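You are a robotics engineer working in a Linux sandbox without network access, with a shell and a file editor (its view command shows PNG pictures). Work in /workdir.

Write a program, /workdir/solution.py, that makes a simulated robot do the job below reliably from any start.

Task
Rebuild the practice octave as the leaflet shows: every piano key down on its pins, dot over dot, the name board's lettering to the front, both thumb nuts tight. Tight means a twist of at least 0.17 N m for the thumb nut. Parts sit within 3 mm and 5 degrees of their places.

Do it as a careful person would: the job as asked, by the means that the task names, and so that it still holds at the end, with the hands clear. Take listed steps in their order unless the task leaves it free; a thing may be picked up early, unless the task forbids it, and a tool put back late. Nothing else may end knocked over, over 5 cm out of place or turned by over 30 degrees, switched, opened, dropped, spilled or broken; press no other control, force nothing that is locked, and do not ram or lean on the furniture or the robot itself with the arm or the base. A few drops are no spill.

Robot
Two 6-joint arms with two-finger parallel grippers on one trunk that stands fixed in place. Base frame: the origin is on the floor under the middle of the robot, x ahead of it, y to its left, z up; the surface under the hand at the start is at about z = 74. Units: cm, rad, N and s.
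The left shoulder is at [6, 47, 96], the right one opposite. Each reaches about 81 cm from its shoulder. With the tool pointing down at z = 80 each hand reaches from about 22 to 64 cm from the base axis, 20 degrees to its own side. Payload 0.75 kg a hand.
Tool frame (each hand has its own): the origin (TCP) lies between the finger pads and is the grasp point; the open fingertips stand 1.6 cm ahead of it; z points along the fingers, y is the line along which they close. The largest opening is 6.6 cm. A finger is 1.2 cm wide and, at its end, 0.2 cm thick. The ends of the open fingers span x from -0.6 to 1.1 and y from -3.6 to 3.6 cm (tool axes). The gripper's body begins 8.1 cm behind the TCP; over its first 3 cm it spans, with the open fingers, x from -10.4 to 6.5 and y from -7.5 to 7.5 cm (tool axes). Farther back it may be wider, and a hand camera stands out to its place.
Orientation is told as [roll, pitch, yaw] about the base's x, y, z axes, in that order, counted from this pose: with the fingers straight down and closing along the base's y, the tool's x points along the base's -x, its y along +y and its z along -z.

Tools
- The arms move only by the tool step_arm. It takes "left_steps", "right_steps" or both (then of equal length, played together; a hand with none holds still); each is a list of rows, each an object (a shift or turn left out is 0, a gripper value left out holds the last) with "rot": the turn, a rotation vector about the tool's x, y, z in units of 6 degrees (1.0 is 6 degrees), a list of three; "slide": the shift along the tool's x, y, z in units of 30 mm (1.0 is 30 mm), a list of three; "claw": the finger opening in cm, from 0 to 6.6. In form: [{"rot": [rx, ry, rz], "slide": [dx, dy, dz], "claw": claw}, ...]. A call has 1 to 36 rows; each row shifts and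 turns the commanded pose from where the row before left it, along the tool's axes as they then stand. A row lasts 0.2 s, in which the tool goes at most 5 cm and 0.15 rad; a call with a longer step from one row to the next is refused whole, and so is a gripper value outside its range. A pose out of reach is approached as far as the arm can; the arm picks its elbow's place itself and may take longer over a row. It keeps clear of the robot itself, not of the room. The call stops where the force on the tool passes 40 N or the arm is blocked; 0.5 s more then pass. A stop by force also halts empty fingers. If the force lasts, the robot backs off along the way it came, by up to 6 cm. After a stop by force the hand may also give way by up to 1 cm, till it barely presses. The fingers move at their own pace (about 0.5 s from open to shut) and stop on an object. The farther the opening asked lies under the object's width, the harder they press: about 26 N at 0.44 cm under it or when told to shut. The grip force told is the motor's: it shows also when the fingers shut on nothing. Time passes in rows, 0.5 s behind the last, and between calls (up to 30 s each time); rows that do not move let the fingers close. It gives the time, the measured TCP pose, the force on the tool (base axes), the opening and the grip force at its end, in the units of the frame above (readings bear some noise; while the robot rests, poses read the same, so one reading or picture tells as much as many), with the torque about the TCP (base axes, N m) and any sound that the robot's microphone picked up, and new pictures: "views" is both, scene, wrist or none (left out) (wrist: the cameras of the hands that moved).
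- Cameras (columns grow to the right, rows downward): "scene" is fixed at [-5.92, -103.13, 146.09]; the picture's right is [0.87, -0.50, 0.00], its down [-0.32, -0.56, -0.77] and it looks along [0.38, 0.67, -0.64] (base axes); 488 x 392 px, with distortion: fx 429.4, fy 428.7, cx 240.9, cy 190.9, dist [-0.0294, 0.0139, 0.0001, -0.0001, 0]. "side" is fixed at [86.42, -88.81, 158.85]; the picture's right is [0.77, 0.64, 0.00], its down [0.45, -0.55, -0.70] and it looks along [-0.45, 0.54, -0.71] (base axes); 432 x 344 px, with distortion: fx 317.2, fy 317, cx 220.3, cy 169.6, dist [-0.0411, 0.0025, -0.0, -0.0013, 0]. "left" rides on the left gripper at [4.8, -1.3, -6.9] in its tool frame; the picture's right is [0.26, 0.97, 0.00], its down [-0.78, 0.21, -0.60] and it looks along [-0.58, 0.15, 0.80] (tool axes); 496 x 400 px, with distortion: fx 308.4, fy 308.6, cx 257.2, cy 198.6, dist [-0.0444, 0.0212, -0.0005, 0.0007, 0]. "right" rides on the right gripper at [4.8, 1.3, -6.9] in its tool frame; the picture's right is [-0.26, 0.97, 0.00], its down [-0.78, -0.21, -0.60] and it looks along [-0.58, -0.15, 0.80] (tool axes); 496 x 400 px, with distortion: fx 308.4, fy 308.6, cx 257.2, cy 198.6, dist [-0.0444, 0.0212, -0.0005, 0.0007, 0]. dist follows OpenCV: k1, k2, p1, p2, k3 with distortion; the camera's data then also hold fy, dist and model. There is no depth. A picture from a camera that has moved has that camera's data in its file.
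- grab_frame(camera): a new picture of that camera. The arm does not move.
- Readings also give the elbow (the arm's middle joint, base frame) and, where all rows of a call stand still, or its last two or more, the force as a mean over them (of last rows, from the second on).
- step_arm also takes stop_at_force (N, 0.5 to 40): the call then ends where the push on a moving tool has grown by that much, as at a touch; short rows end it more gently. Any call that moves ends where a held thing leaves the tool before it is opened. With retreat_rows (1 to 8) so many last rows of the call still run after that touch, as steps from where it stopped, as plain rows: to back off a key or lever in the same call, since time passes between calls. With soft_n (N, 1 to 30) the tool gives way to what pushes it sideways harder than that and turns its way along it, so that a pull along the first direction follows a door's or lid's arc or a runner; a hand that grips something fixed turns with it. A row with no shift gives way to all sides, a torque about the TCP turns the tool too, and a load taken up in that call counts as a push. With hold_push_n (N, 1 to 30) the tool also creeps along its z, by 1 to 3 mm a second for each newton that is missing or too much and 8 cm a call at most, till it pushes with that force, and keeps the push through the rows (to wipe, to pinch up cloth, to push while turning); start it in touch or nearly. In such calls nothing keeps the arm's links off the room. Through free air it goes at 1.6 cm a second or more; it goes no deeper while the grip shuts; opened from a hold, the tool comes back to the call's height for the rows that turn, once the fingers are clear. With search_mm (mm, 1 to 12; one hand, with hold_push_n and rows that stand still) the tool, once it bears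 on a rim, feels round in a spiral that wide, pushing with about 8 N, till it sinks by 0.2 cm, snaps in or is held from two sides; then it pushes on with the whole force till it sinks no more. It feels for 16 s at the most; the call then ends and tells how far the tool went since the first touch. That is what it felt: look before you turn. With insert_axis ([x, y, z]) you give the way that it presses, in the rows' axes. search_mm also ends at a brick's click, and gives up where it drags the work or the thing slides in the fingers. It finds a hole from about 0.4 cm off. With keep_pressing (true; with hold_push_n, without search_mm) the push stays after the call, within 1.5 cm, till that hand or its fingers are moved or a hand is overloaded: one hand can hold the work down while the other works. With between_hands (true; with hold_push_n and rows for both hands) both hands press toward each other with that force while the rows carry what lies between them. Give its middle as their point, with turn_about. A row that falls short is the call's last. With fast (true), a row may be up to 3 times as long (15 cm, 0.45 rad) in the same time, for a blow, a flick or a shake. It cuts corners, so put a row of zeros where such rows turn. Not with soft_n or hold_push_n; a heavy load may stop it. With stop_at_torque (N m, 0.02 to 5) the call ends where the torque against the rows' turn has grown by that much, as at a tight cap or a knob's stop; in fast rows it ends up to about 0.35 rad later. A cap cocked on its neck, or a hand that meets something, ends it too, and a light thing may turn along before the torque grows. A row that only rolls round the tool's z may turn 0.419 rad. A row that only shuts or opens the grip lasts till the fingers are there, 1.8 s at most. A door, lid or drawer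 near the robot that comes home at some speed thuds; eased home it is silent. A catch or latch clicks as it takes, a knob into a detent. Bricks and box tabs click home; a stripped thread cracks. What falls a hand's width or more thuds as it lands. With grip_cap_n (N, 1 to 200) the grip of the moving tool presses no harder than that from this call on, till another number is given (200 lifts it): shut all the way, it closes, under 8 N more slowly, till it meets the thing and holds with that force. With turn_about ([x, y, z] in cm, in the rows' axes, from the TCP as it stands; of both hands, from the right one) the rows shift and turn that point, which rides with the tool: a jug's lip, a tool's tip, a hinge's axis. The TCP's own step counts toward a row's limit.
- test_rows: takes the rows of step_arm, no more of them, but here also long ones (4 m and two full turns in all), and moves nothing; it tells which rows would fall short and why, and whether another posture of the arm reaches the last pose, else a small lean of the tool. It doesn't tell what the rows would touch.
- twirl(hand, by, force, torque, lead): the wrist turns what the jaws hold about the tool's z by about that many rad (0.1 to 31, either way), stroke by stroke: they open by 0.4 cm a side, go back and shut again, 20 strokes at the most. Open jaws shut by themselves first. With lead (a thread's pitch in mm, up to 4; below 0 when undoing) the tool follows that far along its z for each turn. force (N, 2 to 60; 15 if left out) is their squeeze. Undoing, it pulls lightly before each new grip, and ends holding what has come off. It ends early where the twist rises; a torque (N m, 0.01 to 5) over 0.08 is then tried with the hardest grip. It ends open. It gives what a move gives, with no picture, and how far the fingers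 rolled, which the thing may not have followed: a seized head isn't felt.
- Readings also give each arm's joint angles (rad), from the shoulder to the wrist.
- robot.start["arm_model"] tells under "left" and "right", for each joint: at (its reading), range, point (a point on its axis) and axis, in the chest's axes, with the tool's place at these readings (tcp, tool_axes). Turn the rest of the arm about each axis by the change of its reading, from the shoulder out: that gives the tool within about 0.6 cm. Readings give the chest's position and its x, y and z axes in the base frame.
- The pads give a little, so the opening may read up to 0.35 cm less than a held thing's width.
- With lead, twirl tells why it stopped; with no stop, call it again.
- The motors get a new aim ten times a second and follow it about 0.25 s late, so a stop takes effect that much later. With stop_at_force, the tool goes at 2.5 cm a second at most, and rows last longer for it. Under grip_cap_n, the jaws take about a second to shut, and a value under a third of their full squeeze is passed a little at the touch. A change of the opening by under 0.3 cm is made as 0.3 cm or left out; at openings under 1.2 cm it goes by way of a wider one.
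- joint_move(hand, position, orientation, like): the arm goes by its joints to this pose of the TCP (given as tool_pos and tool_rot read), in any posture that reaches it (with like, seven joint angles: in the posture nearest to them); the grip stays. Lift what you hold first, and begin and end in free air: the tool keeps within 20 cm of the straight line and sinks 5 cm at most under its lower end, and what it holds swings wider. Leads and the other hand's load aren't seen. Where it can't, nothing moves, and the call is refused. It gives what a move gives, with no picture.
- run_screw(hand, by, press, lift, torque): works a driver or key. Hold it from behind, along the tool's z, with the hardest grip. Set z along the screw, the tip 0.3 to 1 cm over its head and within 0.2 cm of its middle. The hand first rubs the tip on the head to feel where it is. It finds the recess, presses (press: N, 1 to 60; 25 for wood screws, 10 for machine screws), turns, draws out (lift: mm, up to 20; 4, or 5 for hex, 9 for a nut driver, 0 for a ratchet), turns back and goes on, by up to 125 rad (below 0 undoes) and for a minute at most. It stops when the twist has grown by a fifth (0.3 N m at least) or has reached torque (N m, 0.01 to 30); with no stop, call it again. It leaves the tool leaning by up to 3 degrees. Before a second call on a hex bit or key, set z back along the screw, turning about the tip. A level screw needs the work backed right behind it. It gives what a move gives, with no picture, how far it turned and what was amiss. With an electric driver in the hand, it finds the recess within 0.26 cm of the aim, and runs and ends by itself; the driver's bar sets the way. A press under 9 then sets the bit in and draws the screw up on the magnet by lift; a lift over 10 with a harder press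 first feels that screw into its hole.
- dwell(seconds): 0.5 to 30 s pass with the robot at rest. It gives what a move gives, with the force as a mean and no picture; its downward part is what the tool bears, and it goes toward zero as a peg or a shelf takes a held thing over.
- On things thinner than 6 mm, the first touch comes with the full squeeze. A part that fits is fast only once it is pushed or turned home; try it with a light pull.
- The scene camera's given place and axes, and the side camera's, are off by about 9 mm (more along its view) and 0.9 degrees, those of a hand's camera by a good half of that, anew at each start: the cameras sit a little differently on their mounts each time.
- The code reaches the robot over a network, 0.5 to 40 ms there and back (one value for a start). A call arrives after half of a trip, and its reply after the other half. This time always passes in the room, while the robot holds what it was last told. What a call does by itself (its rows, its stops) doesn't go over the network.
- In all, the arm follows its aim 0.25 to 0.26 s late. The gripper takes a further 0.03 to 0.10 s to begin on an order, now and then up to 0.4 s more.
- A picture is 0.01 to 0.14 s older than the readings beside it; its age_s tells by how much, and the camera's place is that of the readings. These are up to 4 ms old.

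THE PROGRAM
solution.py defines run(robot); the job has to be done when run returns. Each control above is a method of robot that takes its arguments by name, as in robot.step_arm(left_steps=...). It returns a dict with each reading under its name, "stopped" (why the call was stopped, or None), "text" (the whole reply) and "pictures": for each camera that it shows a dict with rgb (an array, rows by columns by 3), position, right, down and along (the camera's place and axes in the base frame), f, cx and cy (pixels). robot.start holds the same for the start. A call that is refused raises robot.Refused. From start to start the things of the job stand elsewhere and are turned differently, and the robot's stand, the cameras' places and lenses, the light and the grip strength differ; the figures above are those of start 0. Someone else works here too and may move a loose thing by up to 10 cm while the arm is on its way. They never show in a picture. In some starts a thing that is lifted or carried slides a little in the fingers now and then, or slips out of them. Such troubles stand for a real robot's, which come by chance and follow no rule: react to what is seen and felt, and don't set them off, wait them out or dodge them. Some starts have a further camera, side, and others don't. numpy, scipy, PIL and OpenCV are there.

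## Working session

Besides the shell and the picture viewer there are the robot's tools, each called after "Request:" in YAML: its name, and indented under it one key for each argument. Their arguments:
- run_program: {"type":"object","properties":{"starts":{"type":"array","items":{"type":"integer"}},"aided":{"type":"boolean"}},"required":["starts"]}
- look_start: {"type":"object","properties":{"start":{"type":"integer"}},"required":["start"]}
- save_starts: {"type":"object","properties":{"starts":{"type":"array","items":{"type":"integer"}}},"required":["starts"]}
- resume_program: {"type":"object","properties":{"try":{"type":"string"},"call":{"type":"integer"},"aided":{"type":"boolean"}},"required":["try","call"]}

Start 0 reads:
time_s: 0.0
left_tool_pos: [33.52, 11.26, 104.62]
left_tool_rot: [0.009, 0.009, -0.002]
left_contact_force: [-0.1, -0.3, -0.2]
left_moment: [-0.01, 0.03, -0.01]
left_grip_width: 6.61
left_grasp_force: 0.1
left_joint angles: [0.913, 0.333, 0.0, 1.166, 0.002, 1.656, 0.911]
left_elbow: [15.41, 34.82, 122.4]
right_tool_pos: [37.12, -19.29, 102.13]
right_tool_rot: [-0.009, 0.009, 0.002]
right_contact_force: [0.5, 0.3, -0.2]
right_moment: [0.0, 0.02, 0.01]
right_grip_width: 6.61
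right_grasp_force: 0.0
right_joint angles: [0.728, 0.206, 0.0, 1.431, 0.0, 1.515, 0.726]
right_elbow: [14.9, -39.0, 124.12]
chest position: [-0.01, 0.01, 96.01]
chest axes: [[1.0, -0.0002, 0.0], [0.0002, 1.0, 0.0], [0.0, 0.0, 1.0]]
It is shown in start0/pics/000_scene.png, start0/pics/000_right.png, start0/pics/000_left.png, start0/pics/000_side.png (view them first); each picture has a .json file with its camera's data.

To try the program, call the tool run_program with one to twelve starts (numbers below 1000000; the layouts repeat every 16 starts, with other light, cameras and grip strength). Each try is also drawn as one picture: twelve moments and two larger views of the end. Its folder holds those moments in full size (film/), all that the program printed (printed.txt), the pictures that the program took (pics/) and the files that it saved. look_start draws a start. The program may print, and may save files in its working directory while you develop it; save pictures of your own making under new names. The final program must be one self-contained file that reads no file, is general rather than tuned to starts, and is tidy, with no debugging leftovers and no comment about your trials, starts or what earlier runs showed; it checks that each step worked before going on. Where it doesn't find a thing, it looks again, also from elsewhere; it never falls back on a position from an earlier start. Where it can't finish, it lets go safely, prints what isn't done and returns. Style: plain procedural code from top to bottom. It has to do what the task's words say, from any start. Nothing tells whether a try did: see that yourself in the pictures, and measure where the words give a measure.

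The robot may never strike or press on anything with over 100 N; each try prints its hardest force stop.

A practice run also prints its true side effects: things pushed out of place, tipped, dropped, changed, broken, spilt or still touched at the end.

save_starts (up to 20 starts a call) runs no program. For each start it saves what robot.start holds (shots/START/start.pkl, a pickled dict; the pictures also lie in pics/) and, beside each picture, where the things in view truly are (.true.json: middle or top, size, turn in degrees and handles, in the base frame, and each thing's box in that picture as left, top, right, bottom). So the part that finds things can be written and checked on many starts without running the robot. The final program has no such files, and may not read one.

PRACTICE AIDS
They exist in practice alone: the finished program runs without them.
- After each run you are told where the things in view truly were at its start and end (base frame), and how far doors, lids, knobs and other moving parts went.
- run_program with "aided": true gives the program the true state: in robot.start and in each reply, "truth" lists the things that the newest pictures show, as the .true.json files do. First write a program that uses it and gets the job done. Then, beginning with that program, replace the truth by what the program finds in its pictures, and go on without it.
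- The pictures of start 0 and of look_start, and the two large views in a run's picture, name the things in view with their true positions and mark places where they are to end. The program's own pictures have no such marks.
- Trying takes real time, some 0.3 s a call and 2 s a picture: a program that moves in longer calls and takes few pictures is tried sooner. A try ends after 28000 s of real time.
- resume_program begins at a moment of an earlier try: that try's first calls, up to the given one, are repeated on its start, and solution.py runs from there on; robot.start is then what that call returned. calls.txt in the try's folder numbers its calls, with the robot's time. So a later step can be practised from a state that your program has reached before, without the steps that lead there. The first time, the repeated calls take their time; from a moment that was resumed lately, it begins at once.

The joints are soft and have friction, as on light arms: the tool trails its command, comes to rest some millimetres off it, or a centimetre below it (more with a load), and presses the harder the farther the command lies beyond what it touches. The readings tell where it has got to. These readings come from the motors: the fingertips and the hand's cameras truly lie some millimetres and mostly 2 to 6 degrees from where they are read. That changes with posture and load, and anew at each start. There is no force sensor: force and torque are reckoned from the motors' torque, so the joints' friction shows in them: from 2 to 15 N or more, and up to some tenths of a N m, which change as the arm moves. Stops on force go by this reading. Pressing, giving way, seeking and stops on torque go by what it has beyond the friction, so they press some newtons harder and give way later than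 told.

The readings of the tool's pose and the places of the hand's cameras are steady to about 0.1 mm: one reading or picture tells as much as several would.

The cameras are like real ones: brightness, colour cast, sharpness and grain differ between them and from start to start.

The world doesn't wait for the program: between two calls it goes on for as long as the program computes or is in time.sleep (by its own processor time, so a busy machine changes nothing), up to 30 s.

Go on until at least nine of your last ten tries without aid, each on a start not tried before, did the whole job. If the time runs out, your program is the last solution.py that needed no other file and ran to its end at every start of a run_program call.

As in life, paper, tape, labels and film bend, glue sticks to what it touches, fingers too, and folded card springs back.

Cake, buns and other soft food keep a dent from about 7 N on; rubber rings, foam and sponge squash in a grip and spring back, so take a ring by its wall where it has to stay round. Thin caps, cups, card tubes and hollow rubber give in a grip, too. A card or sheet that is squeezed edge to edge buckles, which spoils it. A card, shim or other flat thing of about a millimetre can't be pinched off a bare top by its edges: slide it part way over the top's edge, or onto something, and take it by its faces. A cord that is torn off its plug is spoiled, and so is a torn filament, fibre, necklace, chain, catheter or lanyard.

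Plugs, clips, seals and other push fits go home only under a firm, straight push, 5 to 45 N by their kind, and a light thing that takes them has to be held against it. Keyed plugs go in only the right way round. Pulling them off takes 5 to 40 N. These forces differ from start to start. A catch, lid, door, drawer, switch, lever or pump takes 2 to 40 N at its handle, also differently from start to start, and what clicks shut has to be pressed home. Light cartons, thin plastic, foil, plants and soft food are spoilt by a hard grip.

```bash
cd /workdir; ls -laR . | head -50; nproc; free -g; python3 -V; for f in start0/pics/*.json; do echo $f; cat $f; echo; done
```

```text
.:
total 16
drwxr-xr-x  4 agent agent 4096 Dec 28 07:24 .
drwxr-xr-x 22 root  root  4096 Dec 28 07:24 ..
drwxr-xr-x  2 agent agent 4096 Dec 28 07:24 pics
drwxr-xr-x  3 agent agent 4096 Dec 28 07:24 start0

./pics:
total 8
drwxr-xr-x 2 agent agent 4096 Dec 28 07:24 .
drwxr-xr-x 4 agent agent 4096 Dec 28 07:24 ..

./start0:
total 12
drwxr-xr-x 3 agent agent 4096 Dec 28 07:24 .
drwxr-xr-x 4 agent agent 4096 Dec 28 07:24 ..
drwxr-xr-x 2 agent agent 4096 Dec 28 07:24 pics

./start0/pics:
total 1212
drwxr-xr-x 2 agent agent   4096 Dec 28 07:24 .
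drwxr-xr-x 3 agent agent   4096 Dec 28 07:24 ..
-rw-r--r-- 1 agent agent    272 Jan  1  1970 000_left.json
-rw-r--r-- 1 agent agent 292386 Jan  1  1970 000_left.png
-rw-r--r-- 1 agent agent    277 Jan  1  1970 000_right.json
-rw-r--r-- 1 agent agent 311644 Jan  1  1970 000_right.png
-rw-r--r-- 1 agent agent    277 Jan  1  1970 000_scene.json
-rw-r--r-- 1 agent agent 330113 Jan  1  1970 000_scene.png
-rw-r--r-- 1 agent agent    273 Jan  1  1970 000_side.json
-rw-r--r-- 1 agent agent 272867 Jan  1  1970 000_side.png
2
               total        used        free      shared  buff/cache   available
Mem:               3           0           3           0           0           3
Swap:              0           0           0
Python 3.13.15
start0/pics/000_left.json
{"position": [28.71, 9.84, 111.53], "right": [-0.2545, 0.967, 0.0112], "down": [0.7811, 0.1987, 0.5919], "along": [0.5701, 0.1594, -0.806], "f": 308.4, "cx": 257.2, "cy": 198.6, "fy": 308.6, "dist": [-0.0444, 0.0212, -0.0005, 0.0007, 0], "model": "radial", "age_s": 0.026}
start0/pics/000_right.json
{"position": [32.41, -17.97, 108.99], "right": [0.2537, 0.9672, -0.0103], "down": [0.7812, -0.1986, 0.5918], "along": [0.5704, -0.1582, -0.806], "f": 308.4, "cx": 257.2, "cy": 198.6, "fy": 308.6, "dist": [-0.0444, 0.0212, -0.0005, 0.0007, 0], "model": "radial", "age_s": 0.046}
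start0/pics/000_scene.json
{"position": [-5.92, -103.13, 146.09], "right": [0.8672, -0.4979, 0.0], "down": [-0.3187, -0.5551, -0.7683], "along": [0.3826, 0.6663, -0.6401], "f": 429.4, "cx": 240.9, "cy": 190.9, "fy": 428.7, "dist": [-0.0294, 0.0139, 0.0001, -0.0001, 0], "model": "radial", "age_s": 0.089}
start0/pics/000_side.json
{"position": [86.42, -88.81, 158.85], "right": [0.7722, 0.6354, 0.0], "down": [0.4528, -0.5503, -0.7015], "along": [-0.4457, 0.5417, -0.7127], "f": 317.2, "cx": 220.3, "cy": 169.6, "fy": 317.0, "dist": [-0.0411, 0.0025, -0.0, -0.0013, 0], "model": "radial", "age_s": 0.042}
```

View /workdir/start0/pics/000_scene.png

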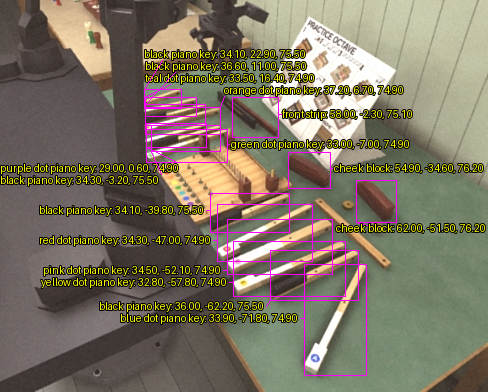

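View /workdir/start0/pics/000_right.png

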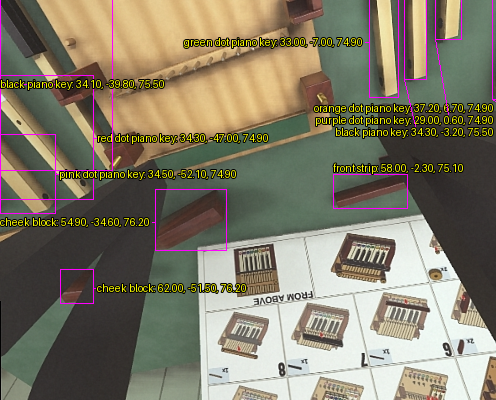

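View /workdir/start0/pics/000_left.png

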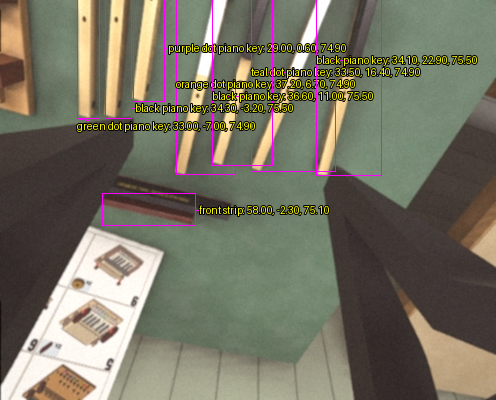

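View /workdir/start0/pics/000_side.png

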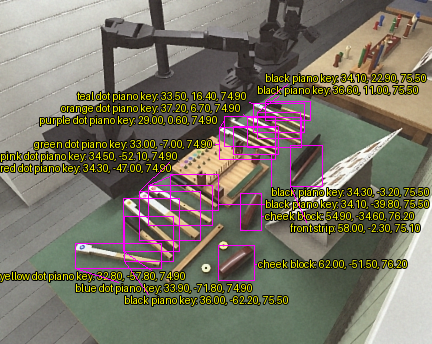

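Request:
save_starts:
  starts: [0,1,2,3,4,5,6,7,8,9,10,11,12,13,14,15]

```text
shots/0: start.pkl, pics/000_scene.true.json, pics/000_right.true.json, pics/000_left.true.json, pics/000_side.true.json
shots/1: start.pkl, pics/000_scene.true.json, pics/000_right.true.json, pics/000_left.true.json, pics/000_side.true.json
shots/2: start.pkl, pics/000_scene.true.json, pics/000_right.true.json, pics/000_left.true.json, pics/000_side.true.json
shots/3: start.pkl, pics/000_scene.true.json, pics/000_right.true.json, pics/000_left.true.json, pics/000_side.true.json
shots/4: start.pkl, pics/000_scene.true.json, pics/000_right.true.json, pics/000_left.true.json, pics/000_side.true.json
shots/5: start.pkl, pics/000_scene.true.json, pics/000_right.true.json, pics/000_left.true.json, pics/000_side.true.json
shots/6: start.pkl, pics/000_scene.true.json, pics/000_right.true.json, pics/000_left.true.json, pics/000_side.true.json
shots/7: start.pkl, pics/000_scene.true.json, pics/000_right.true.json, pics/000_left.true.json, pics/000_side.true.json
shots/8: start.pkl, pics/000_scene.true.json, pics/000_right.true.json, pics/000_left.true.json, pics/000_side.true.json
shots/9: start.pkl, pics/000_scene.true.json, pics/000_right.true.json, pics/000_left.true.json, pics/000_side.true.json
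shots/10: start.pkl, pics/000_scene.true.json, pics/000_right.true.json, pics/000_left.true.json, pics/000_side.true.json
shots/11: start.pkl, pics/000_scene.true.json, pics/000_right.true.json, pics/000_left.true.json, pics/000_side.true.json
shots/12: start.pkl, pics/000_scene.true.json, pics/000_right.true.json, pics/000_left.true.json, pics/000_side.true.json
shots/13: start.pkl, pics/000_scene.true.json, pics/000_right.true.json, pics/000_left.true.json, pics/000_side.true.json
shots/14: start.pkl, pics/000_scene.true.json, pics/000_right.true.json, pics/000_left.true.json, pics/000_side.true.json
shots/15: start.pkl, pics/000_scene.true.json, pics/000_right.true.json, pics/000_left.true.json, pics/000_side.true.json
```

```bash
cd /workdir; ls -la shots/0 shots/0/pics; cat shots/0/pics/000_scene.true.json; echo; python3 -c "
import pickle
d=pickle.load(open('shots/0/start.pkl','rb'))
for k,v in d.items():
    if k=='pictures':
        for c,p in v.items(): print(c,{a:(b.shape if a=='rgb' else b) for a,b in p.items()})
    else: print(k,':',v)
"; pip list 2>/dev/null
```

```text
shots/0:
total 2176
drwxr-xr-x  3 agent agent    4096 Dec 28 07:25 .
drwxr-xr-x 18 agent agent    4096 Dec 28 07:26 ..
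drwxr-xr-x  2 agent agent    4096 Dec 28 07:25 pics
-rw-r--r--  1 agent agent 2215594 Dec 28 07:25 start.pkl

shots/0/pics:
total 1200
drwxr-xr-x 2 agent agent   4096 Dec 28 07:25 .
drwxr-xr-x 3 agent agent   4096 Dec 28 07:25 ..
-rw-r--r-- 1 agent agent    272 Jan  1  1970 000_left.json
-rw-r--r-- 1 agent agent 293778 Jan  1  1970 000_left.png
-rw-r--r-- 1 agent agent   2481 Jan  1  1970 000_left.true.json
-rw-r--r-- 1 agent agent    277 Jan  1  1970 000_right.json
-rw-r--r-- 1 agent agent 304606 Jan  1  1970 000_right.png
-rw-r--r-- 1 agent agent   2528 Jan  1  1970 000_right.true.json
-rw-r--r-- 1 agent agent    277 Jan  1  1970 000_scene.json
-rw-r--r-- 1 agent agent 319613 Jan  1  1970 000_scene.png
-rw-r--r-- 1 agent agent   2719 Jan  1  1970 000_scene.true.json
-rw-r--r-- 1 agent agent    273 Jan  1  1970 000_side.json
-rw-r--r-- 1 agent agent 258316 Jan  1  1970 000_side.png
-rw-r--r-- 1 agent agent   2721 Jan  1  1970 000_side.true.json
{"time_s": 0.0, "things": [{"name": "red dot piano key", "centre": [34.3, -47.0, 74.9], "size": [2.2, 26.0, 1.8], "yaw": -85.0, "tilt": 0, "foot_top_z": [74.0, 75.8], "box": [217, 204, 312, 261]}, {"name": "orange dot piano key", "centre": [37.2, 6.7, 74.9], "size": [2.2, 26.0, 1.8], "yaw": -91.0, "tilt": 0, "foot_top_z": [74.0, 75.8], "box": [145, 107, 220, 134]}, {"name": "yellow dot piano key", "centre": [32.8, -57.8, 74.9], "size": [2.2, 26.0, 1.8], "yaw": -92.0, "tilt": 0, "foot_top_z": [74.0, 75.8], "box": [233, 241, 345, 296]}, {"name": "green dot piano key", "centre": [33.0, -7.0, 74.9], "size": [2.2, 26.0, 1.8], "yaw": -89.0, "tilt": 0, "foot_top_z": [74.0, 75.8], "box": [146, 129, 227, 162]}, {"name": "teal dot piano key", "centre": [33.5, 16.4, 74.9], "size": [2.2, 26.0, 1.8], "yaw": -92.0, "tilt": 0, "foot_top_z": [74.0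, 75.8], "box": [145, 97, 196, 116]}, {"name": "blue dot piano key", "centre": [33.9, -71.8, 74.9], "size": [2.2, 26.0, 1.8], "yaw": -61.0, "tilt": 0, "foot_top_z": [74.0, 75.8], "box": [304, 264, 366, 375]}, {"name": "purple dot piano key", "centre": [29.0, 0.6, 74.9], "size": [2.2, 26.0, 1.8], "yaw": -91.0, "tilt": 0, "foot_top_z": [74.0, 75.8], "box": [146, 123, 206, 147]}, {"name": "pink dot piano key", "centre": [34.5, -52.1, 74.9], "size": [2.2, 26.0, 1.8], "yaw": -90.0, "tilt": 0, "foot_top_z": [74.0, 75.8], "box": [227, 219, 332, 274]}, {"name": "black piano key", "centre": [36.6, 11.0, 75.5], "size": [1.2, 21.3, 3.0], "yaw": -90.0, "tilt": 0, "foot_top_z": [74.0, 77.0], "box": [145, 104, 205, 125]}, {"name": "black piano key", "centre": [34.3, -3.2, 75.5], "size": [1.2, 21.3, 3.0], "yaw": -90.0, "tilt": 0, "foot_top_z": [74.0, 77.0], "box": [151, 125, 220, 151]}, {"name": "black piano key", "centre": [34.1, -39.8, 75.5], "size": [1.2, 21.3, 3.0], "yaw": -89.0, "tilt": 0, "foot_top_z": [74.0, 77.0], "box": [210, 193, 289, 232]}, {"name": "black piano key", "centre": [36.0, -62.2, 75.5], "size": [1.2, 21.3, 3.0], "yaw": -90.0, "tilt": 0, "foot_top_z": [74.0, 77.0], "box": [270, 250, 358, 300]}, {"name": "black piano key", "centre": [34.1, 22.9, 75.5], "size": [1.2, 21.3, 3.0], "yaw": -80.0, "tilt": 0, "foot_top_z": [74.0, 77.0], "box": [144, 89, 181, 108]}, {"name": "cheek block", "centre": [54.9, -34.6, 76.2], "size": [2.4, 12.0, 4.4], "yaw": 14.0, "tilt": 0, "foot_top_z": [74.0, 78.4], "box": [288, 152, 330, 188]}, {"name": "cheek block", "centre": [62.0, -51.5, 76.2], "size": [2.4, 12.0, 4.4], "yaw": 170.0, "tilt": 0, "foot_top_z": [74.0, 78.4], "box": [356, 180, 396, 222]}, {"name": "front strip", "centre": [58.0, -2.3, 75.1], "size": [23.9, 1.1, 2.2], "yaw":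 -88.0, "tilt": 0, "foot_top_z": [74.0, 76.2], "box": [232, 97, 278, 137]}]}
stopped : None
text : time_s: 0.0
left_tool_pos: [33.52, 11.26, 104.62]
left_tool_rot: [0.009, 0.009, -0.002]
left_contact_force: [-0.1, -0.3, -0.2]
left_moment: [-0.01, 0.03, -0.01]
left_grip_width: 6.61
left_grasp_force: 0.1
left_joint angles: [0.913, 0.333, 0.0, 1.166, 0.002, 1.656, 0.911]
left_elbow: [15.41, 34.82, 122.4]
right_tool_pos: [37.12, -19.29, 102.13]
right_tool_rot: [-0.009, 0.009, 0.002]
right_contact_force: [0.5, 0.3, -0.2]
right_moment: [0.0, 0.02, 0.01]
right_grip_width: 6.61
right_grasp_force: 0.0
right_joint angles: [0.728, 0.206, 0.0, 1.431, 0.0, 1.515, 0.726]
right_elbow: [14.9, -39.0, 124.12]
chest position: [-0.01, 0.01, 96.01]
chest axes: [[1.0, -0.0002, 0.0], [0.0002, 1.0, 0.0], [0.0, 0.0, 1.0]]
time_s : 0.0
left_tool_pos : [33.52, 11.26, 104.62]
left_tool_rot : [0.009, 0.009, -0.002]
left_contact_force : [-0.1, -0.3, -0.2]
left_moment : [-0.01, 0.03, -0.01]
left_grip_width : 6.61
left_grasp_force : 0.1
left_joint angles : [0.913, 0.333, 0.0, 1.166, 0.002, 1.656, 0.911]
left_elbow : [15.41, 34.82, 122.4]
right_tool_pos : [37.12, -19.29, 102.13]
right_tool_rot : [-0.009, 0.009, 0.002]
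right_contact_force : [0.5, 0.3, -0.2]
right_moment : [0.0, 0.02, 0.01]
right_grip_width : 6.61
right_grasp_force : 0.0
right_joint angles : [0.728, 0.206, 0.0, 1.431, 0.0, 1.515, 0.726]
right_elbow : [14.9, -39.0, 124.12]
chest position : [-0.01, 0.01, 96.01]
chest axes : [[1.0, -0.0002, 0.0], [0.0002, 1.0, 0.0], [0.0, 0.0, 1.0]]
scene {'position': array([  -5.92, -103.13,  146.09]), 'right': array([ 0.8672, -0.4979,  0.    ]), 'down': array([-0.3187, -0.5551, -0.7683]), 'along': array([ 0.3826,  0.6663, -0.6401]), 'f': 429.4, 'cx': 240.9, 'cy': 190.9, 'fy': 428.7, 'dist': array([-0.0294,  0.0139,  0.0001, -0.0001,  0.    ]), 'model': 'radial', 'age_s': 0.089, 'rgb': (392, 488, 3)}
right {'position': array([ 32.41, -17.97, 108.99]), 'right': array([ 0.2537,  0.9672, -0.0103]), 'down': array([ 0.7812, -0.1986,  0.5918]), 'along': array([ 0.5704, -0.1582, -0.806 ]), 'f': 308.4, 'cx': 257.2, 'cy': 198.6, 'fy': 308.6, 'dist': array([-0.0444,  0.0212, -0.0005,  0.0007,  0.    ]), 'model': 'radial', 'age_s': 0.046, 'rgb': (400, 496, 3)}
left {'position': array([ 28.71,   9.84, 111.53]), 'right': array([-0.2545,  0.967 ,  0.0112]), 'down': array([0.7811, 0.1987, 0.5919]), 'along': array([ 0.5701,  0.1594, -0.806 ]), 'f': 308.4, 'cx': 257.2, 'cy': 198.6, 'fy': 308.6, 'dist': array([-0.0444,  0.0212, -0.0005,  0.0007,  0.    ]), 'model': 'radial', 'age_s': 0.026, 'rgb': (400, 496, 3)}
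side {'position': array([ 86.42, -88.81, 158.85]), 'right': array([0.7722, 0.6354, 0.    ]), 'down': array([ 0.4528, -0.5503, -0.7015]), 'along': array([-0.4457,  0.5417, -0.7127]), 'f': 317.2, 'cx': 220.3, 'cy': 169.6, 'fy': 317.0, 'dist': array([-0.0411,  0.0025, -0.    , -0.0013,  0.    ]), 'model': 'radial', 'age_s': 0.042, 'rgb': (344, 432, 3)}
arm_model : {'left': {'at': [0.91351, 0.33283, 0.0, 1.16518, 0.00192, 1.65614, 0.91089], 'range': [[-3.05433, 3.05433], [-1.81514, 1.22173], [0.0, 0.0], [0.03491, 3.10669], [-3.05433, 3.05433], [-1.8326, 2.19911], [-3.05433, 3.05433]], 'point': [[6.0, 47.0, -4.81], [6.0, 47.0, 0.0], [6.0, 47.0, 0.0], [15.43, 34.79, 26.41], [27.61, 19.0, 27.86], [33.71, 11.1, 28.59], [33.61, 11.19, 18.12]], 'axis': [[0.0, 0.0, -1.0], [0.7916, 0.611, 0.0], [0.0, 0.0, 0.0], [0.7916, 0.611, 0.0], [-0.6094, 0.7895, -0.0727], [0.7917, 0.6109, -0.0019], [0.0091, -0.0088, 0.9999]], 'slides': [False, False, False, False, False, False, False], 'tcp': [33.53, 11.28, 8.62], 'tool_axes': [[-1.0, 0.0019, 0.0084], [0.002, 1.0, 0.0088], [-0.0083, 0.0088, -0.9999]]}, 'right': {'at': [0.7278, 0.20682, 0.0, 1.43204, -0.00035, 1.51529, 0.72518], 'range': [[-3.05433, 3.05433], [-1.81514, 1.22173], [0.0, 0.0], [0.03491, 3.10669], [-3.05433, 3.05433], [-1.8326, 2.19911], [-3.05433, 3.05433]], 'point': [[6.0, -47.0, -4.8], [6.0, -47.0, 0.0], [6.0, -47.0, 0.0], [14.95, -39.03, 28.14], [29.85, -25.75, 26.78], [37.3, -19.12, 26.1], [37.2, -19.21, 15.63]], 'axis': [[0.0, 0.0, 1.0], [-0.6652, 0.7466, 0.0], [0.0, 0.0, 0.0], [-0.6652, 0.7466, 0.0], [0.7449, 0.6637, -0.0679], [-0.6652, 0.7466, -0.0003], [-0.0091, -0.0086, -0.9999]], 'slides': [False, False, False, False, False, False, False], 'tcp': [37.12, -19.29, 6.13], 'tool_axes': [[-1.0, -0.0017, 0.0083], [-0.0018, 1.0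, -0.0086], [-0.0083, -0.0086, -0.9999]]}}
```

```bash
cd /workdir; mkdir -p tmp; cat > show.py <<'E'
import sys, cv2, numpy as np
def mont(paths, out, scale=1, cols=2):
    ims=[cv2.imread(p) if isinstance(p,str) else p for p in paths]
    ims=[cv2.resize(i,None,fx=scale,fy=scale,interpolation=cv2.INTER_CUBIC) for i in ims]
    h=max(i.shape[0] for i in ims); w=max(i.shape[1] for i in ims)
    rows=(len(ims)+cols-1)//cols
    M=np.zeros((rows*h,cols*w,3),np.uint8)
    for k,i in enumerate(ims):
        M[k//cols*h:k//cols*h+i.shape[0],k%cols*w:k%cols*w+i.shape[1]]=i
    cv2.imwrite(out,M)
if __name__=='__main__':
    mont(sys.argv[4:],sys.argv[1],float(sys.argv[2]),int(sys.argv[3]))
E
python3 show.py tmp/a.png 3 1 shots/0/pics/000_scene.png; python3 show.py tmp/b.png 3 1 shots/0/pics/000_right.png; python3 show.py tmp/c.png 3 1 shots/0/pics/000_side.png; python3 -c "
import cv2,scipy,numpy;print(cv2.__version__,scipy.__version__,numpy.__version__)"; ls /usr/local/lib/python3*/site-packages; which gcc g++ cc
```

```text
which: no gcc in (/usr/local/sbin:/usr/local/bin:/usr/sbin:/usr/bin:/sbin:/bin)
which: no g++ in (/usr/local/sbin:/usr/local/bin:/usr/sbin:/usr/bin:/sbin:/bin)
which: no cc in (/usr/local/sbin:/usr/local/bin:/usr/sbin:/usr/bin:/sbin:/bin)
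```

View /workdir/tmp/a.png

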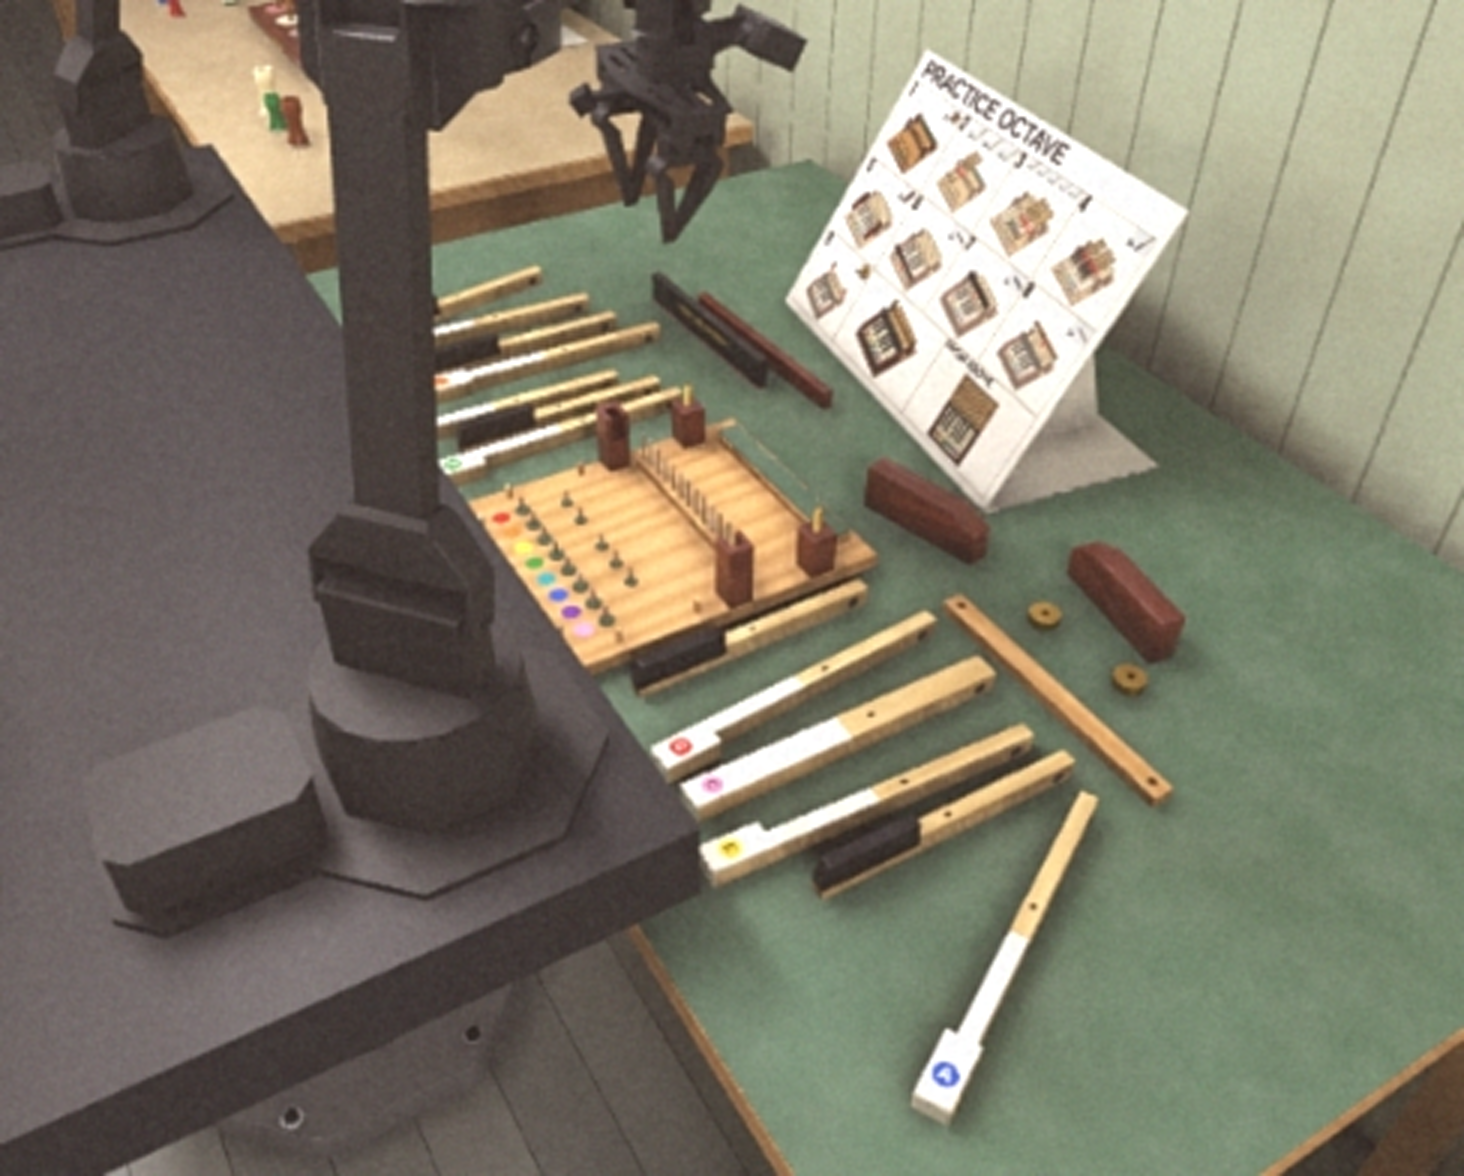

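View /workdir/tmp/b.png

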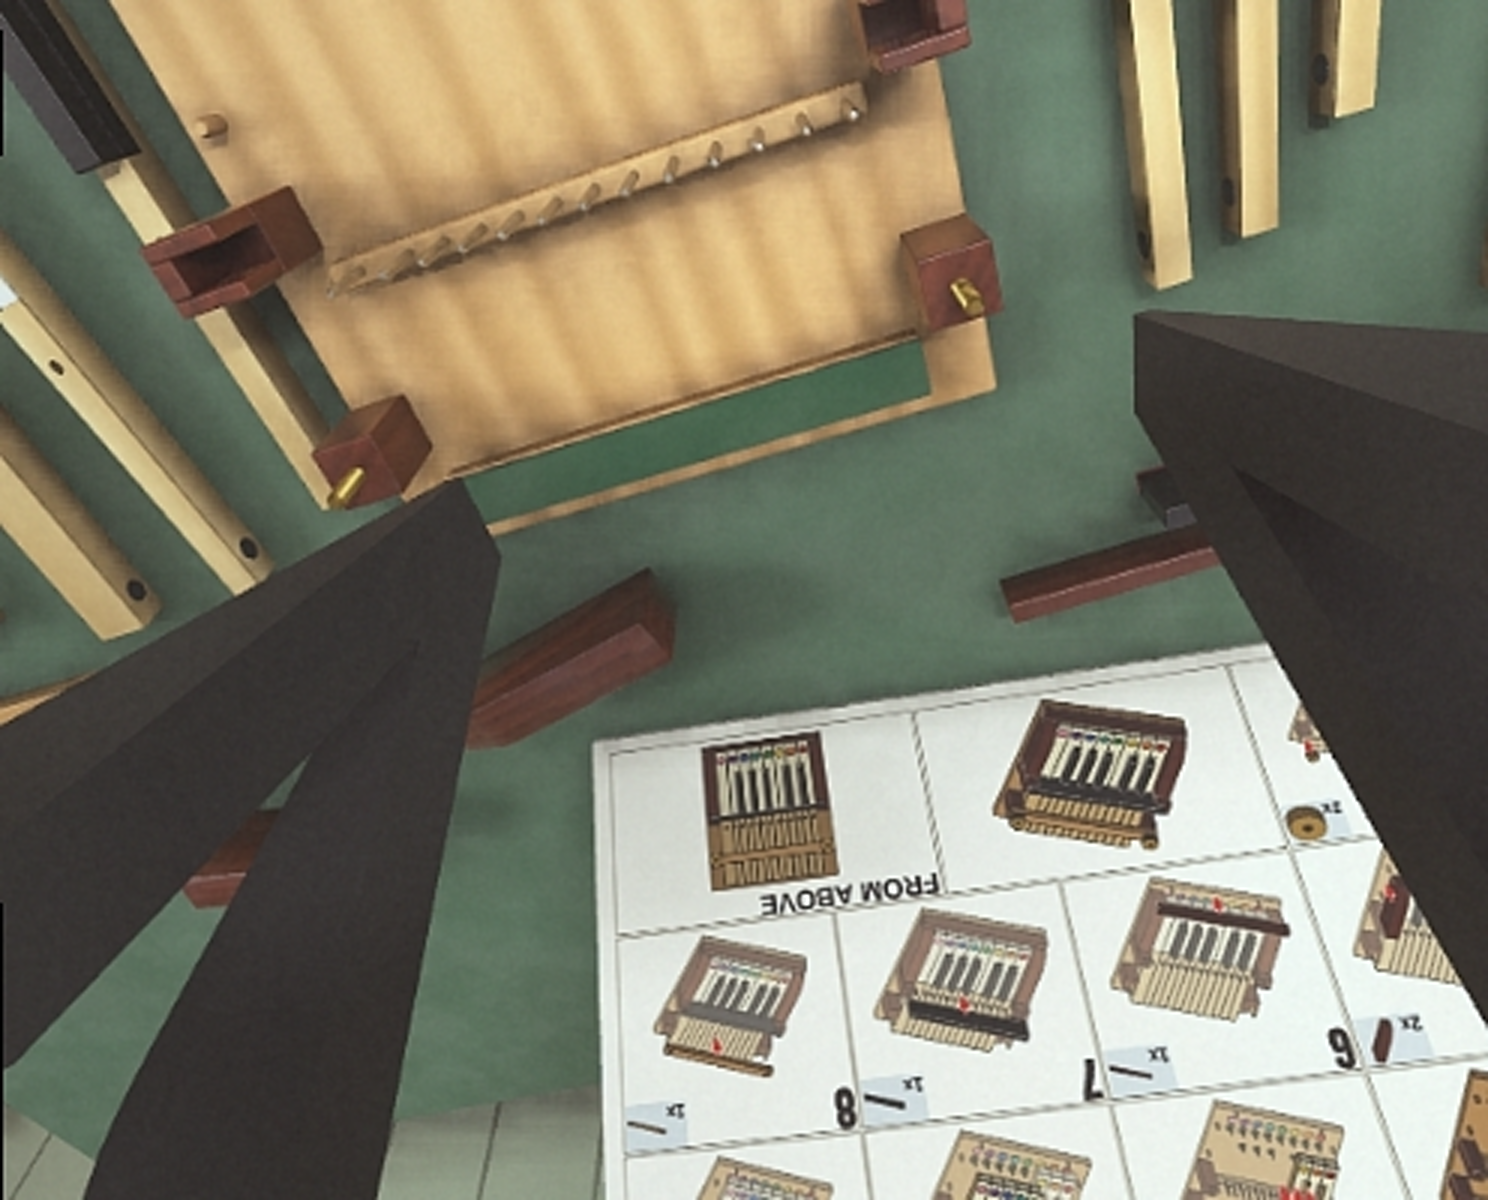

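View /workdir/tmp/c.png

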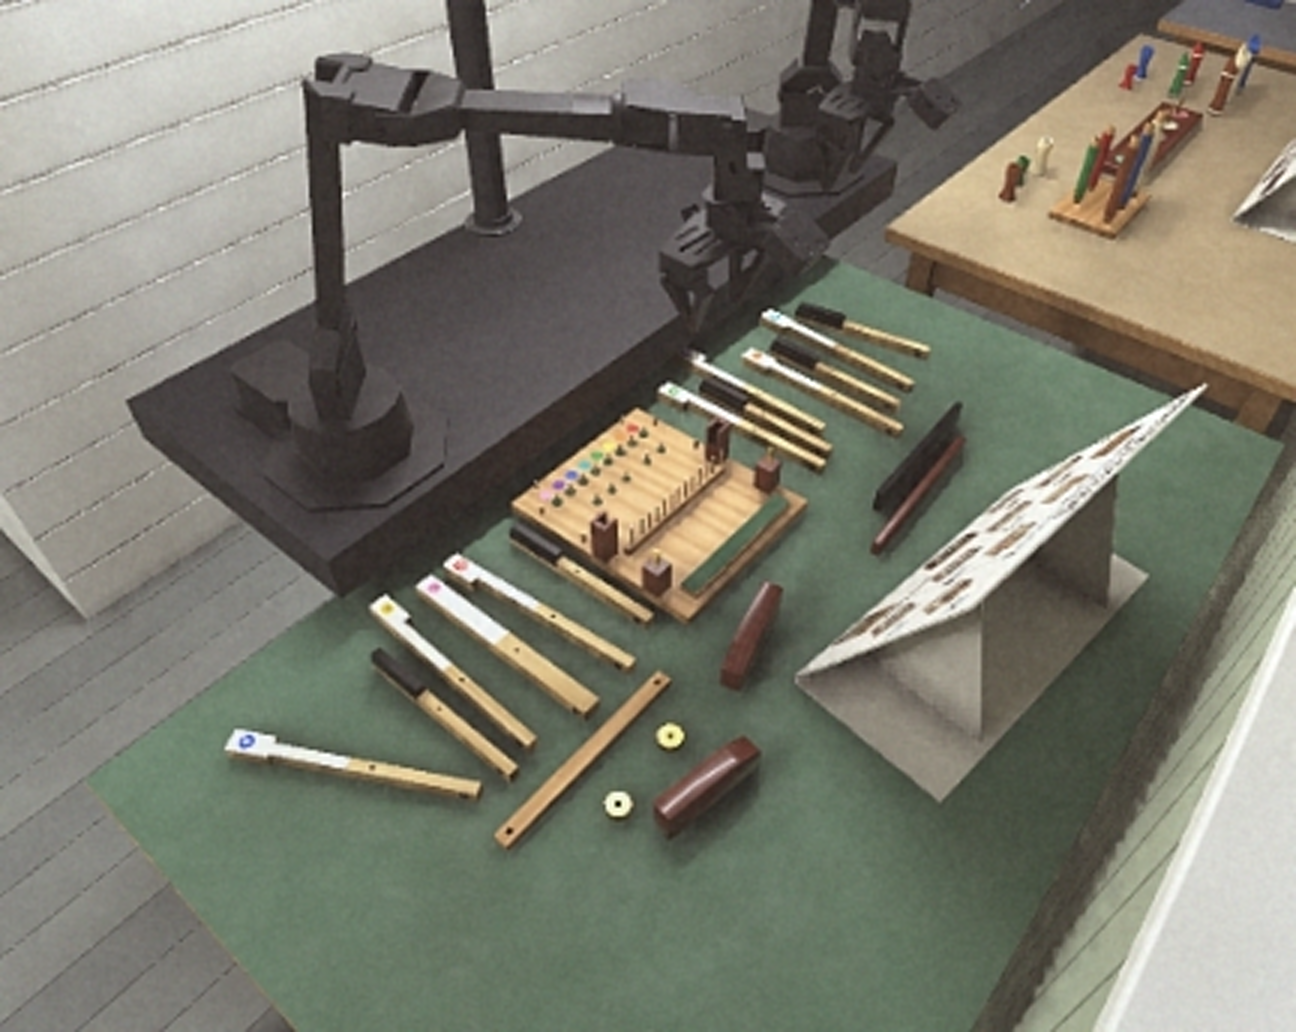

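```bash
cd /workdir; python3 show.py tmp/a.png 1 4 $(for i in $(seq 0 15); do echo shots/$i/pics/000_scene.png; done); python3 show.py tmp/b.png 1.1 4 $(for i in $(seq 0 15); do echo shots/$i/pics/000_side.png; done); python3 - <<'E'
import json,glob
for s in range(16):
    th={}
    for c in ['scene','side','left','right']:
        for t in json.load(open(f'shots/{s}/pics/000_{c}.true.json'))['things']:
            th[(t['name'],tuple(t['centre']))]=t
    print('---',s)
    print('; '.join(f"{t['name'].replace(' piano key','').replace(' dot','')} {t['centre'][0]},{t['centre'][1]},{t['centre'][2]} y{t['yaw']:.0f}"+(f" t{t['tilt']}" if t['tilt'] else '') for k,t in sorted(th.items(), key=lambda kv: kv[1]['centre'][1])))
E
```

```text
--- 0
blue 33.9,-71.8,74.9 y-61; black 36.0,-62.2,75.5 y-90; yellow 32.8,-57.8,74.9 y-92; pink 34.5,-52.1,74.9 y-90; cheek block 62.0,-51.5,76.2 y170; red 34.3,-47.0,74.9 y-85; black 34.1,-39.8,75.5 y-89; cheek block 54.9,-34.6,76.2 y14; green 33.0,-7.0,74.9 y-89; black 34.3,-3.2,75.5 y-90; front strip 58.0,-2.3,75.1 y-88; purple 29.0,0.6,74.9 y-91; orange 37.2,6.7,74.9 y-91; black 36.6,11.0,75.5 y-90; teal 33.5,16.4,74.9 y-92; black 34.1,22.9,75.5 y-80
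--- 1
blue 42.1,-61.2,74.9 y-91; black 44.7,-54.6,75.5 y89; yellow 38.2,-47.7,74.9 y-82; pink 38.1,-41.7,74.9 y-92; red 34.9,-36.5,74.9 y-86; black 41.9,-31.7,75.5 y-88; cheek block 58.3,-28.8,76.2 y161; green 40.9,-0.1,74.9 y-91; black 38.6,6.0,75.5 y-89; cheek block 67.6,6.5,76.2 y164; purple 36.6,11.8,74.9 y-87; orange 37.0,16.3,74.9 y-90; front strip 56.0,17.0,75.1 y-91; black 37.5,23.3,75.5 y-83; teal 35.6,28.2,74.9 y-90; black 36.4,33.2,75.5 y-84
--- 2
blue 38.0,-57.5,74.9 y-90; black 32.3,-50.9,75.5 y-90; yellow 43.2,-46.2,74.9 y-89; pink 35.9,-42.0,74.9 y-91; red 34.1,-37.5,74.9 y-93; black 36.5,-33.3,75.5 y-90; cheek block 61.7,-20.7,76.2 y-158; cheek block 60.3,-4.4,76.2 y35; green 38.0,1.5,74.9 y-84; black 39.4,6.8,75.5 y-90; purple 37.4,11.8,74.9 y-91; orange 36.7,17.9,74.9 y-93; black 37.3,21.9,75.5 y-90; front strip 68.1,25.9,75.1 y69; teal 39.2,26.7,74.9 y-87; black 32.9,34.9,75.5 y-94
--- 3
blue 46.2,-57.6,74.9 y-92; black 38.0,-51.8,75.5 y-95; yellow 40.7,-46.3,74.9 y-85; pink 35.1,-40.7,74.9 y-90; red 37.3,-35.9,74.9 y-86; black 39.0,-30.6,75.5 y-95; cheek block 61.5,-24.8,76.2 y78; cheek block 61.6,-8.2,76.2 y85; green 41.1,1.2,74.9 y-91; black 45.2,5.9,75.5 y-94; purple 35.4,11.7,74.9 y-94; orange 41.6,16.7,74.9 y-90; front strip 68.3,20.4,75.1 y-64; black 39.3,22.3,75.5 y-88; teal 43.6,27.3,74.9 y-96; black 44.1,36.0,75.5 y-79
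--- 4
blue 37.6,-49.1,74.9 y-80; black 31.4,-42.6,75.5 y-92; yellow 40.0,-36.8,74.9 y-93; pink 34.8,-30.8,74.9 y-92; red 36.6,-25.3,74.9 y-90; black 33.4,-20.9,75.5 y-88; cheek block 61.8,-14.8,76.2 y-4; cheek block 63.6,0.6,76.2 y47; green 34.8,12.0,74.9 y-94; black 39.4,16.8,75.5 y-90; purple 33.8,21.0,74.9 y-87; front strip 58.3,22.7,75.1 y-93; orange 39.3,27.3,74.9 y-89; black 38.5,33.2,75.5 y-97; teal 38.3,38.0,74.9 y-91; black 38.8,45.7,75.5 y98
--- 5
blue 34.8,-55.8,74.9 y-89; black 39.4,-51.4,75.5 y-87; yellow 37.4,-46.0,74.9 y-88; pink 37.5,-40.7,74.9 y-90; red 38.8,-35.6,74.9 y-88; black 47.8,-30.2,75.5 y-87; cheek block 63.6,-21.1,76.2 y48; cheek block 62.6,-6.4,76.2 y-150; green 39.4,2.4,74.9 y-86; black 41.0,6.7,75.5 y-89; purple 38.0,11.8,74.9 y-90; orange 39.6,15.7,74.9 y-90; front strip 55.6,17.3,75.1 y-86; black 38.4,21.4,75.5 y-84; teal 35.9,27.5,74.9 y-96; black 46.6,35.0,75.5 y-83
--- 6
blue 39.6,-57.3,74.9 y-94; black 39.5,-52.0,75.5 y-91; cheek block 67.5,-51.8,76.2 y-80; yellow 37.3,-48.2,74.9 y-91; pink 35.8,-42.3,74.9 y-91; red 34.6,-36.8,74.9 y-96; black 44.6,-29.9,75.5 y-89; cheek block 62.0,-9.3,76.2 y22; green 36.5,0.9,74.9 y-91; black 39.2,5.7,75.5 y-83; purple 41.1,11.0,74.9 y-88; orange 37.4,18.1,74.9 y-89; black 38.7,23.1,75.5 y-91; teal 38.0,27.5,74.9 y-90; black 50.8,32.6,75.5 y-96; front strip 32.8,39.3,75.1 y179
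--- 7
blue 37.8,-61.7,74.9 y-102; black 41.6,-53.6,75.5 y-91; yellow 39.3,-47.9,74.9 y-87; pink 38.3,-41.1,74.9 y-88; red 38.0,-36.5,74.9 y-90; black 37.3,-30.9,75.5 y-89; cheek block 67.6,-30.5,76.2 y0; cheek block 61.1,-3.9,76.2 y135; green 34.2,2.8,74.9 y-91; black 39.4,6.8,75.5 y-90; purple 34.7,11.7,74.9 y-95; front strip 55.0,17.1,75.1 y-92; orange 35.1,17.9,74.9 y-92; black 39.4,22.2,75.5 y-90; teal 37.9,26.4,74.9 y-90; black 31.7,36.2,75.5 y-86
--- 8
blue 34.7,-61.6,74.9 y-105; black 36.1,-52.3,75.5 y-85; yellow 39.1,-47.5,74.9 y-91; pink 42.2,-42.0,74.9 y-87; red 40.0,-36.8,74.9 y-91; black 37.2,-32.1,75.5 y-94; cheek block 63.6,-28.3,76.2 y30; cheek block 63.1,-5.9,76.2 y-109; green 34.9,3.0,74.9 y-92; black 38.9,7.4,75.5 y-87; purple 38.0,11.8,74.9 y-90; front strip 54.7,15.3,75.1 y-91; orange 39.3,16.1,74.9 y-88; black 36.9,21.8,75.5 y-88; teal 35.7,27.3,74.9 y-89; black 41.0,34.5,75.5 y-77
--- 9
blue 35.1,-56.1,74.9 y-88; black 41.8,-51.8,75.5 y-91; yellow 38.0,-47.0,74.9 y-90; pink 39.7,-42.4,74.9 y-89; red 34.1,-35.3,74.9 y-90; black 37.9,-31.2,75.5 y-86; cheek block 61.7,-25.0,76.2 y-66; cheek block 64.0,-4.7,76.2 y157; green 41.9,0.2,74.9 y-88; black 36.5,6.5,75.5 y-91; purple 36.2,10.4,74.9 y-90; orange 35.2,16.5,74.9 y-90; front strip 56.5,19.2,75.1 y-90; black 39.4,21.9,75.5 y-82; teal 39.5,27.8,74.9 y-94; black 35.4,32.7,75.5 y-86
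--- 10
blue 34.1,-61.0,74.9 y-91; black 32.8,-53.9,75.5 y-79; yellow 36.5,-45.8,74.9 y-90; pink 36.1,-41.5,74.9 y-89; red 34.1,-35.5,74.9 y-92; black 31.8,-31.1,75.5 y-90; cheek block 60.5,-7.5,76.2 y39; green 35.8,0.8,74.9 y-89; black 34.9,6.7,75.5 y-81; cheek block 69.1,8.8,76.2 y56; purple 34.6,12.1,74.9 y-89; front strip 55.0,17.5,75.1 y-95; orange 38.3,17.6,74.9 y-88; black 41.0,22.1,75.5 y-92; teal 38.5,27.2,74.9 y-91; black 47.2,35.7,75.5 y-104
--- 11
blue 36.3,-64.4,74.9 y-96; black 33.4,-58.3,75.5 y-97; yellow 36.2,-52.4,74.9 y-94; pink 39.3,-46.1,74.9 y-91; red 39.0,-41.7,74.9 y-89; black 49.2,-36.2,75.5 y-92; cheek block 62.4,-30.8,76.2 y-100; cheek block 58.3,-8.3,76.2 y-171; green 38.5,-3.2,74.9 y-96; black 37.4,3.1,75.5 y-90; purple 35.3,6.7,74.9 y-90; orange 37.8,13.5,74.9 y-92; black 39.4,17.2,75.5 y-90; teal 42.7,21.4,74.9 y87; black 38.0,27.8,75.5 y-90; front strip 42.3,33.9,75.1 y-174
--- 12
blue 32.8,-48.1,74.9 y-87; black 34.4,-42.8,75.5 y-94; yellow 32.6,-37.9,74.9 y-86; cheek block 73.5,-37.4,76.2 y72; pink 34.3,-32.0,74.9 y-89; red 34.2,-26.9,74.9 y-90; black 42.9,-20.2,75.5 y-89; cheek block 55.3,-1.1,76.2 y4; green 33.9,11.5,74.9 y-94; front strip 50.7,13.6,75.1 y91; black 33.6,17.0,75.5 y-84; purple 34.2,22.0,74.9 y-90; orange 31.0,27.0,74.9 y-95; black 38.1,33.3,75.5 y-88; teal 31.0,38.5,74.9 y-87; black 39.0,48.3,75.5 y102
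--- 13
blue 48.1,-50.0,74.9 y-92; black 41.9,-43.4,75.5 y82; yellow 42.7,-37.4,74.9 y-89; pink 41.3,-32.1,74.9 y-95; red 39.8,-26.6,74.9 y-92; black 51.3,-20.7,75.5 y-94; cheek block 68.3,-6.9,76.2 y-65; green 40.4,11.3,74.9 y-89; cheek block 71.0,15.1,76.2 y-166; black 46.6,16.9,75.5 y-90; purple 43.8,21.6,74.9 y-87; front strip 60.7,22.4,75.1 y-89; orange 40.3,27.4,74.9 y-89; black 45.1,31.6,75.5 y-91; teal 39.8,37.4,74.9 y-86; black 44.5,44.1,75.5 y-103
--- 14
blue 39.7,-59.6,74.9 y-74; black 38.7,-52.2,75.5 y-88; yellow 39.1,-47.6,74.9 y-86; cheek block 78.6,-42.4,76.2 y169; pink 39.9,-41.7,74.9 y-85; red 38.5,-35.9,74.9 y-91; black 34.3,-29.3,75.5 y-90; cheek block 62.4,-4.8,76.2 y98; green 34.3,1.1,74.9 y-88; black 38.3,7.5,75.5 y-93; purple 42.0,12.0,74.9 y91; front strip 68.6,12.4,75.1 y-89; orange 42.2,17.5,74.9 y-90; black 39.8,21.7,75.5 y-92; teal 40.2,27.3,74.9 y-97; black 46.1,37.3,75.5 y99
--- 15
blue 31.6,-58.4,74.9 y-90; black 29.7,-52.5,75.5 y-88; yellow 32.9,-46.2,74.9 y-94; pink 32.4,-41.3,74.9 y-89; cheek block 63.4,-37.4,76.2 y177; red 33.8,-37.2,74.9 y-90; black 42.1,-30.6,75.5 y-92; cheek block 58.2,-24.7,76.2 y-5; green 29.8,2.5,74.9 y-94; black 34.4,6.8,75.5 y-90; purple 31.7,10.1,74.9 y-90; front strip 56.6,11.0,75.1 y-82; orange 34.0,15.8,74.9 y-89; black 35.5,22.2,75.5 y89; teal 33.0,27.5,74.9 y-90; black 31.0,36.0,75.5 y-62
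```

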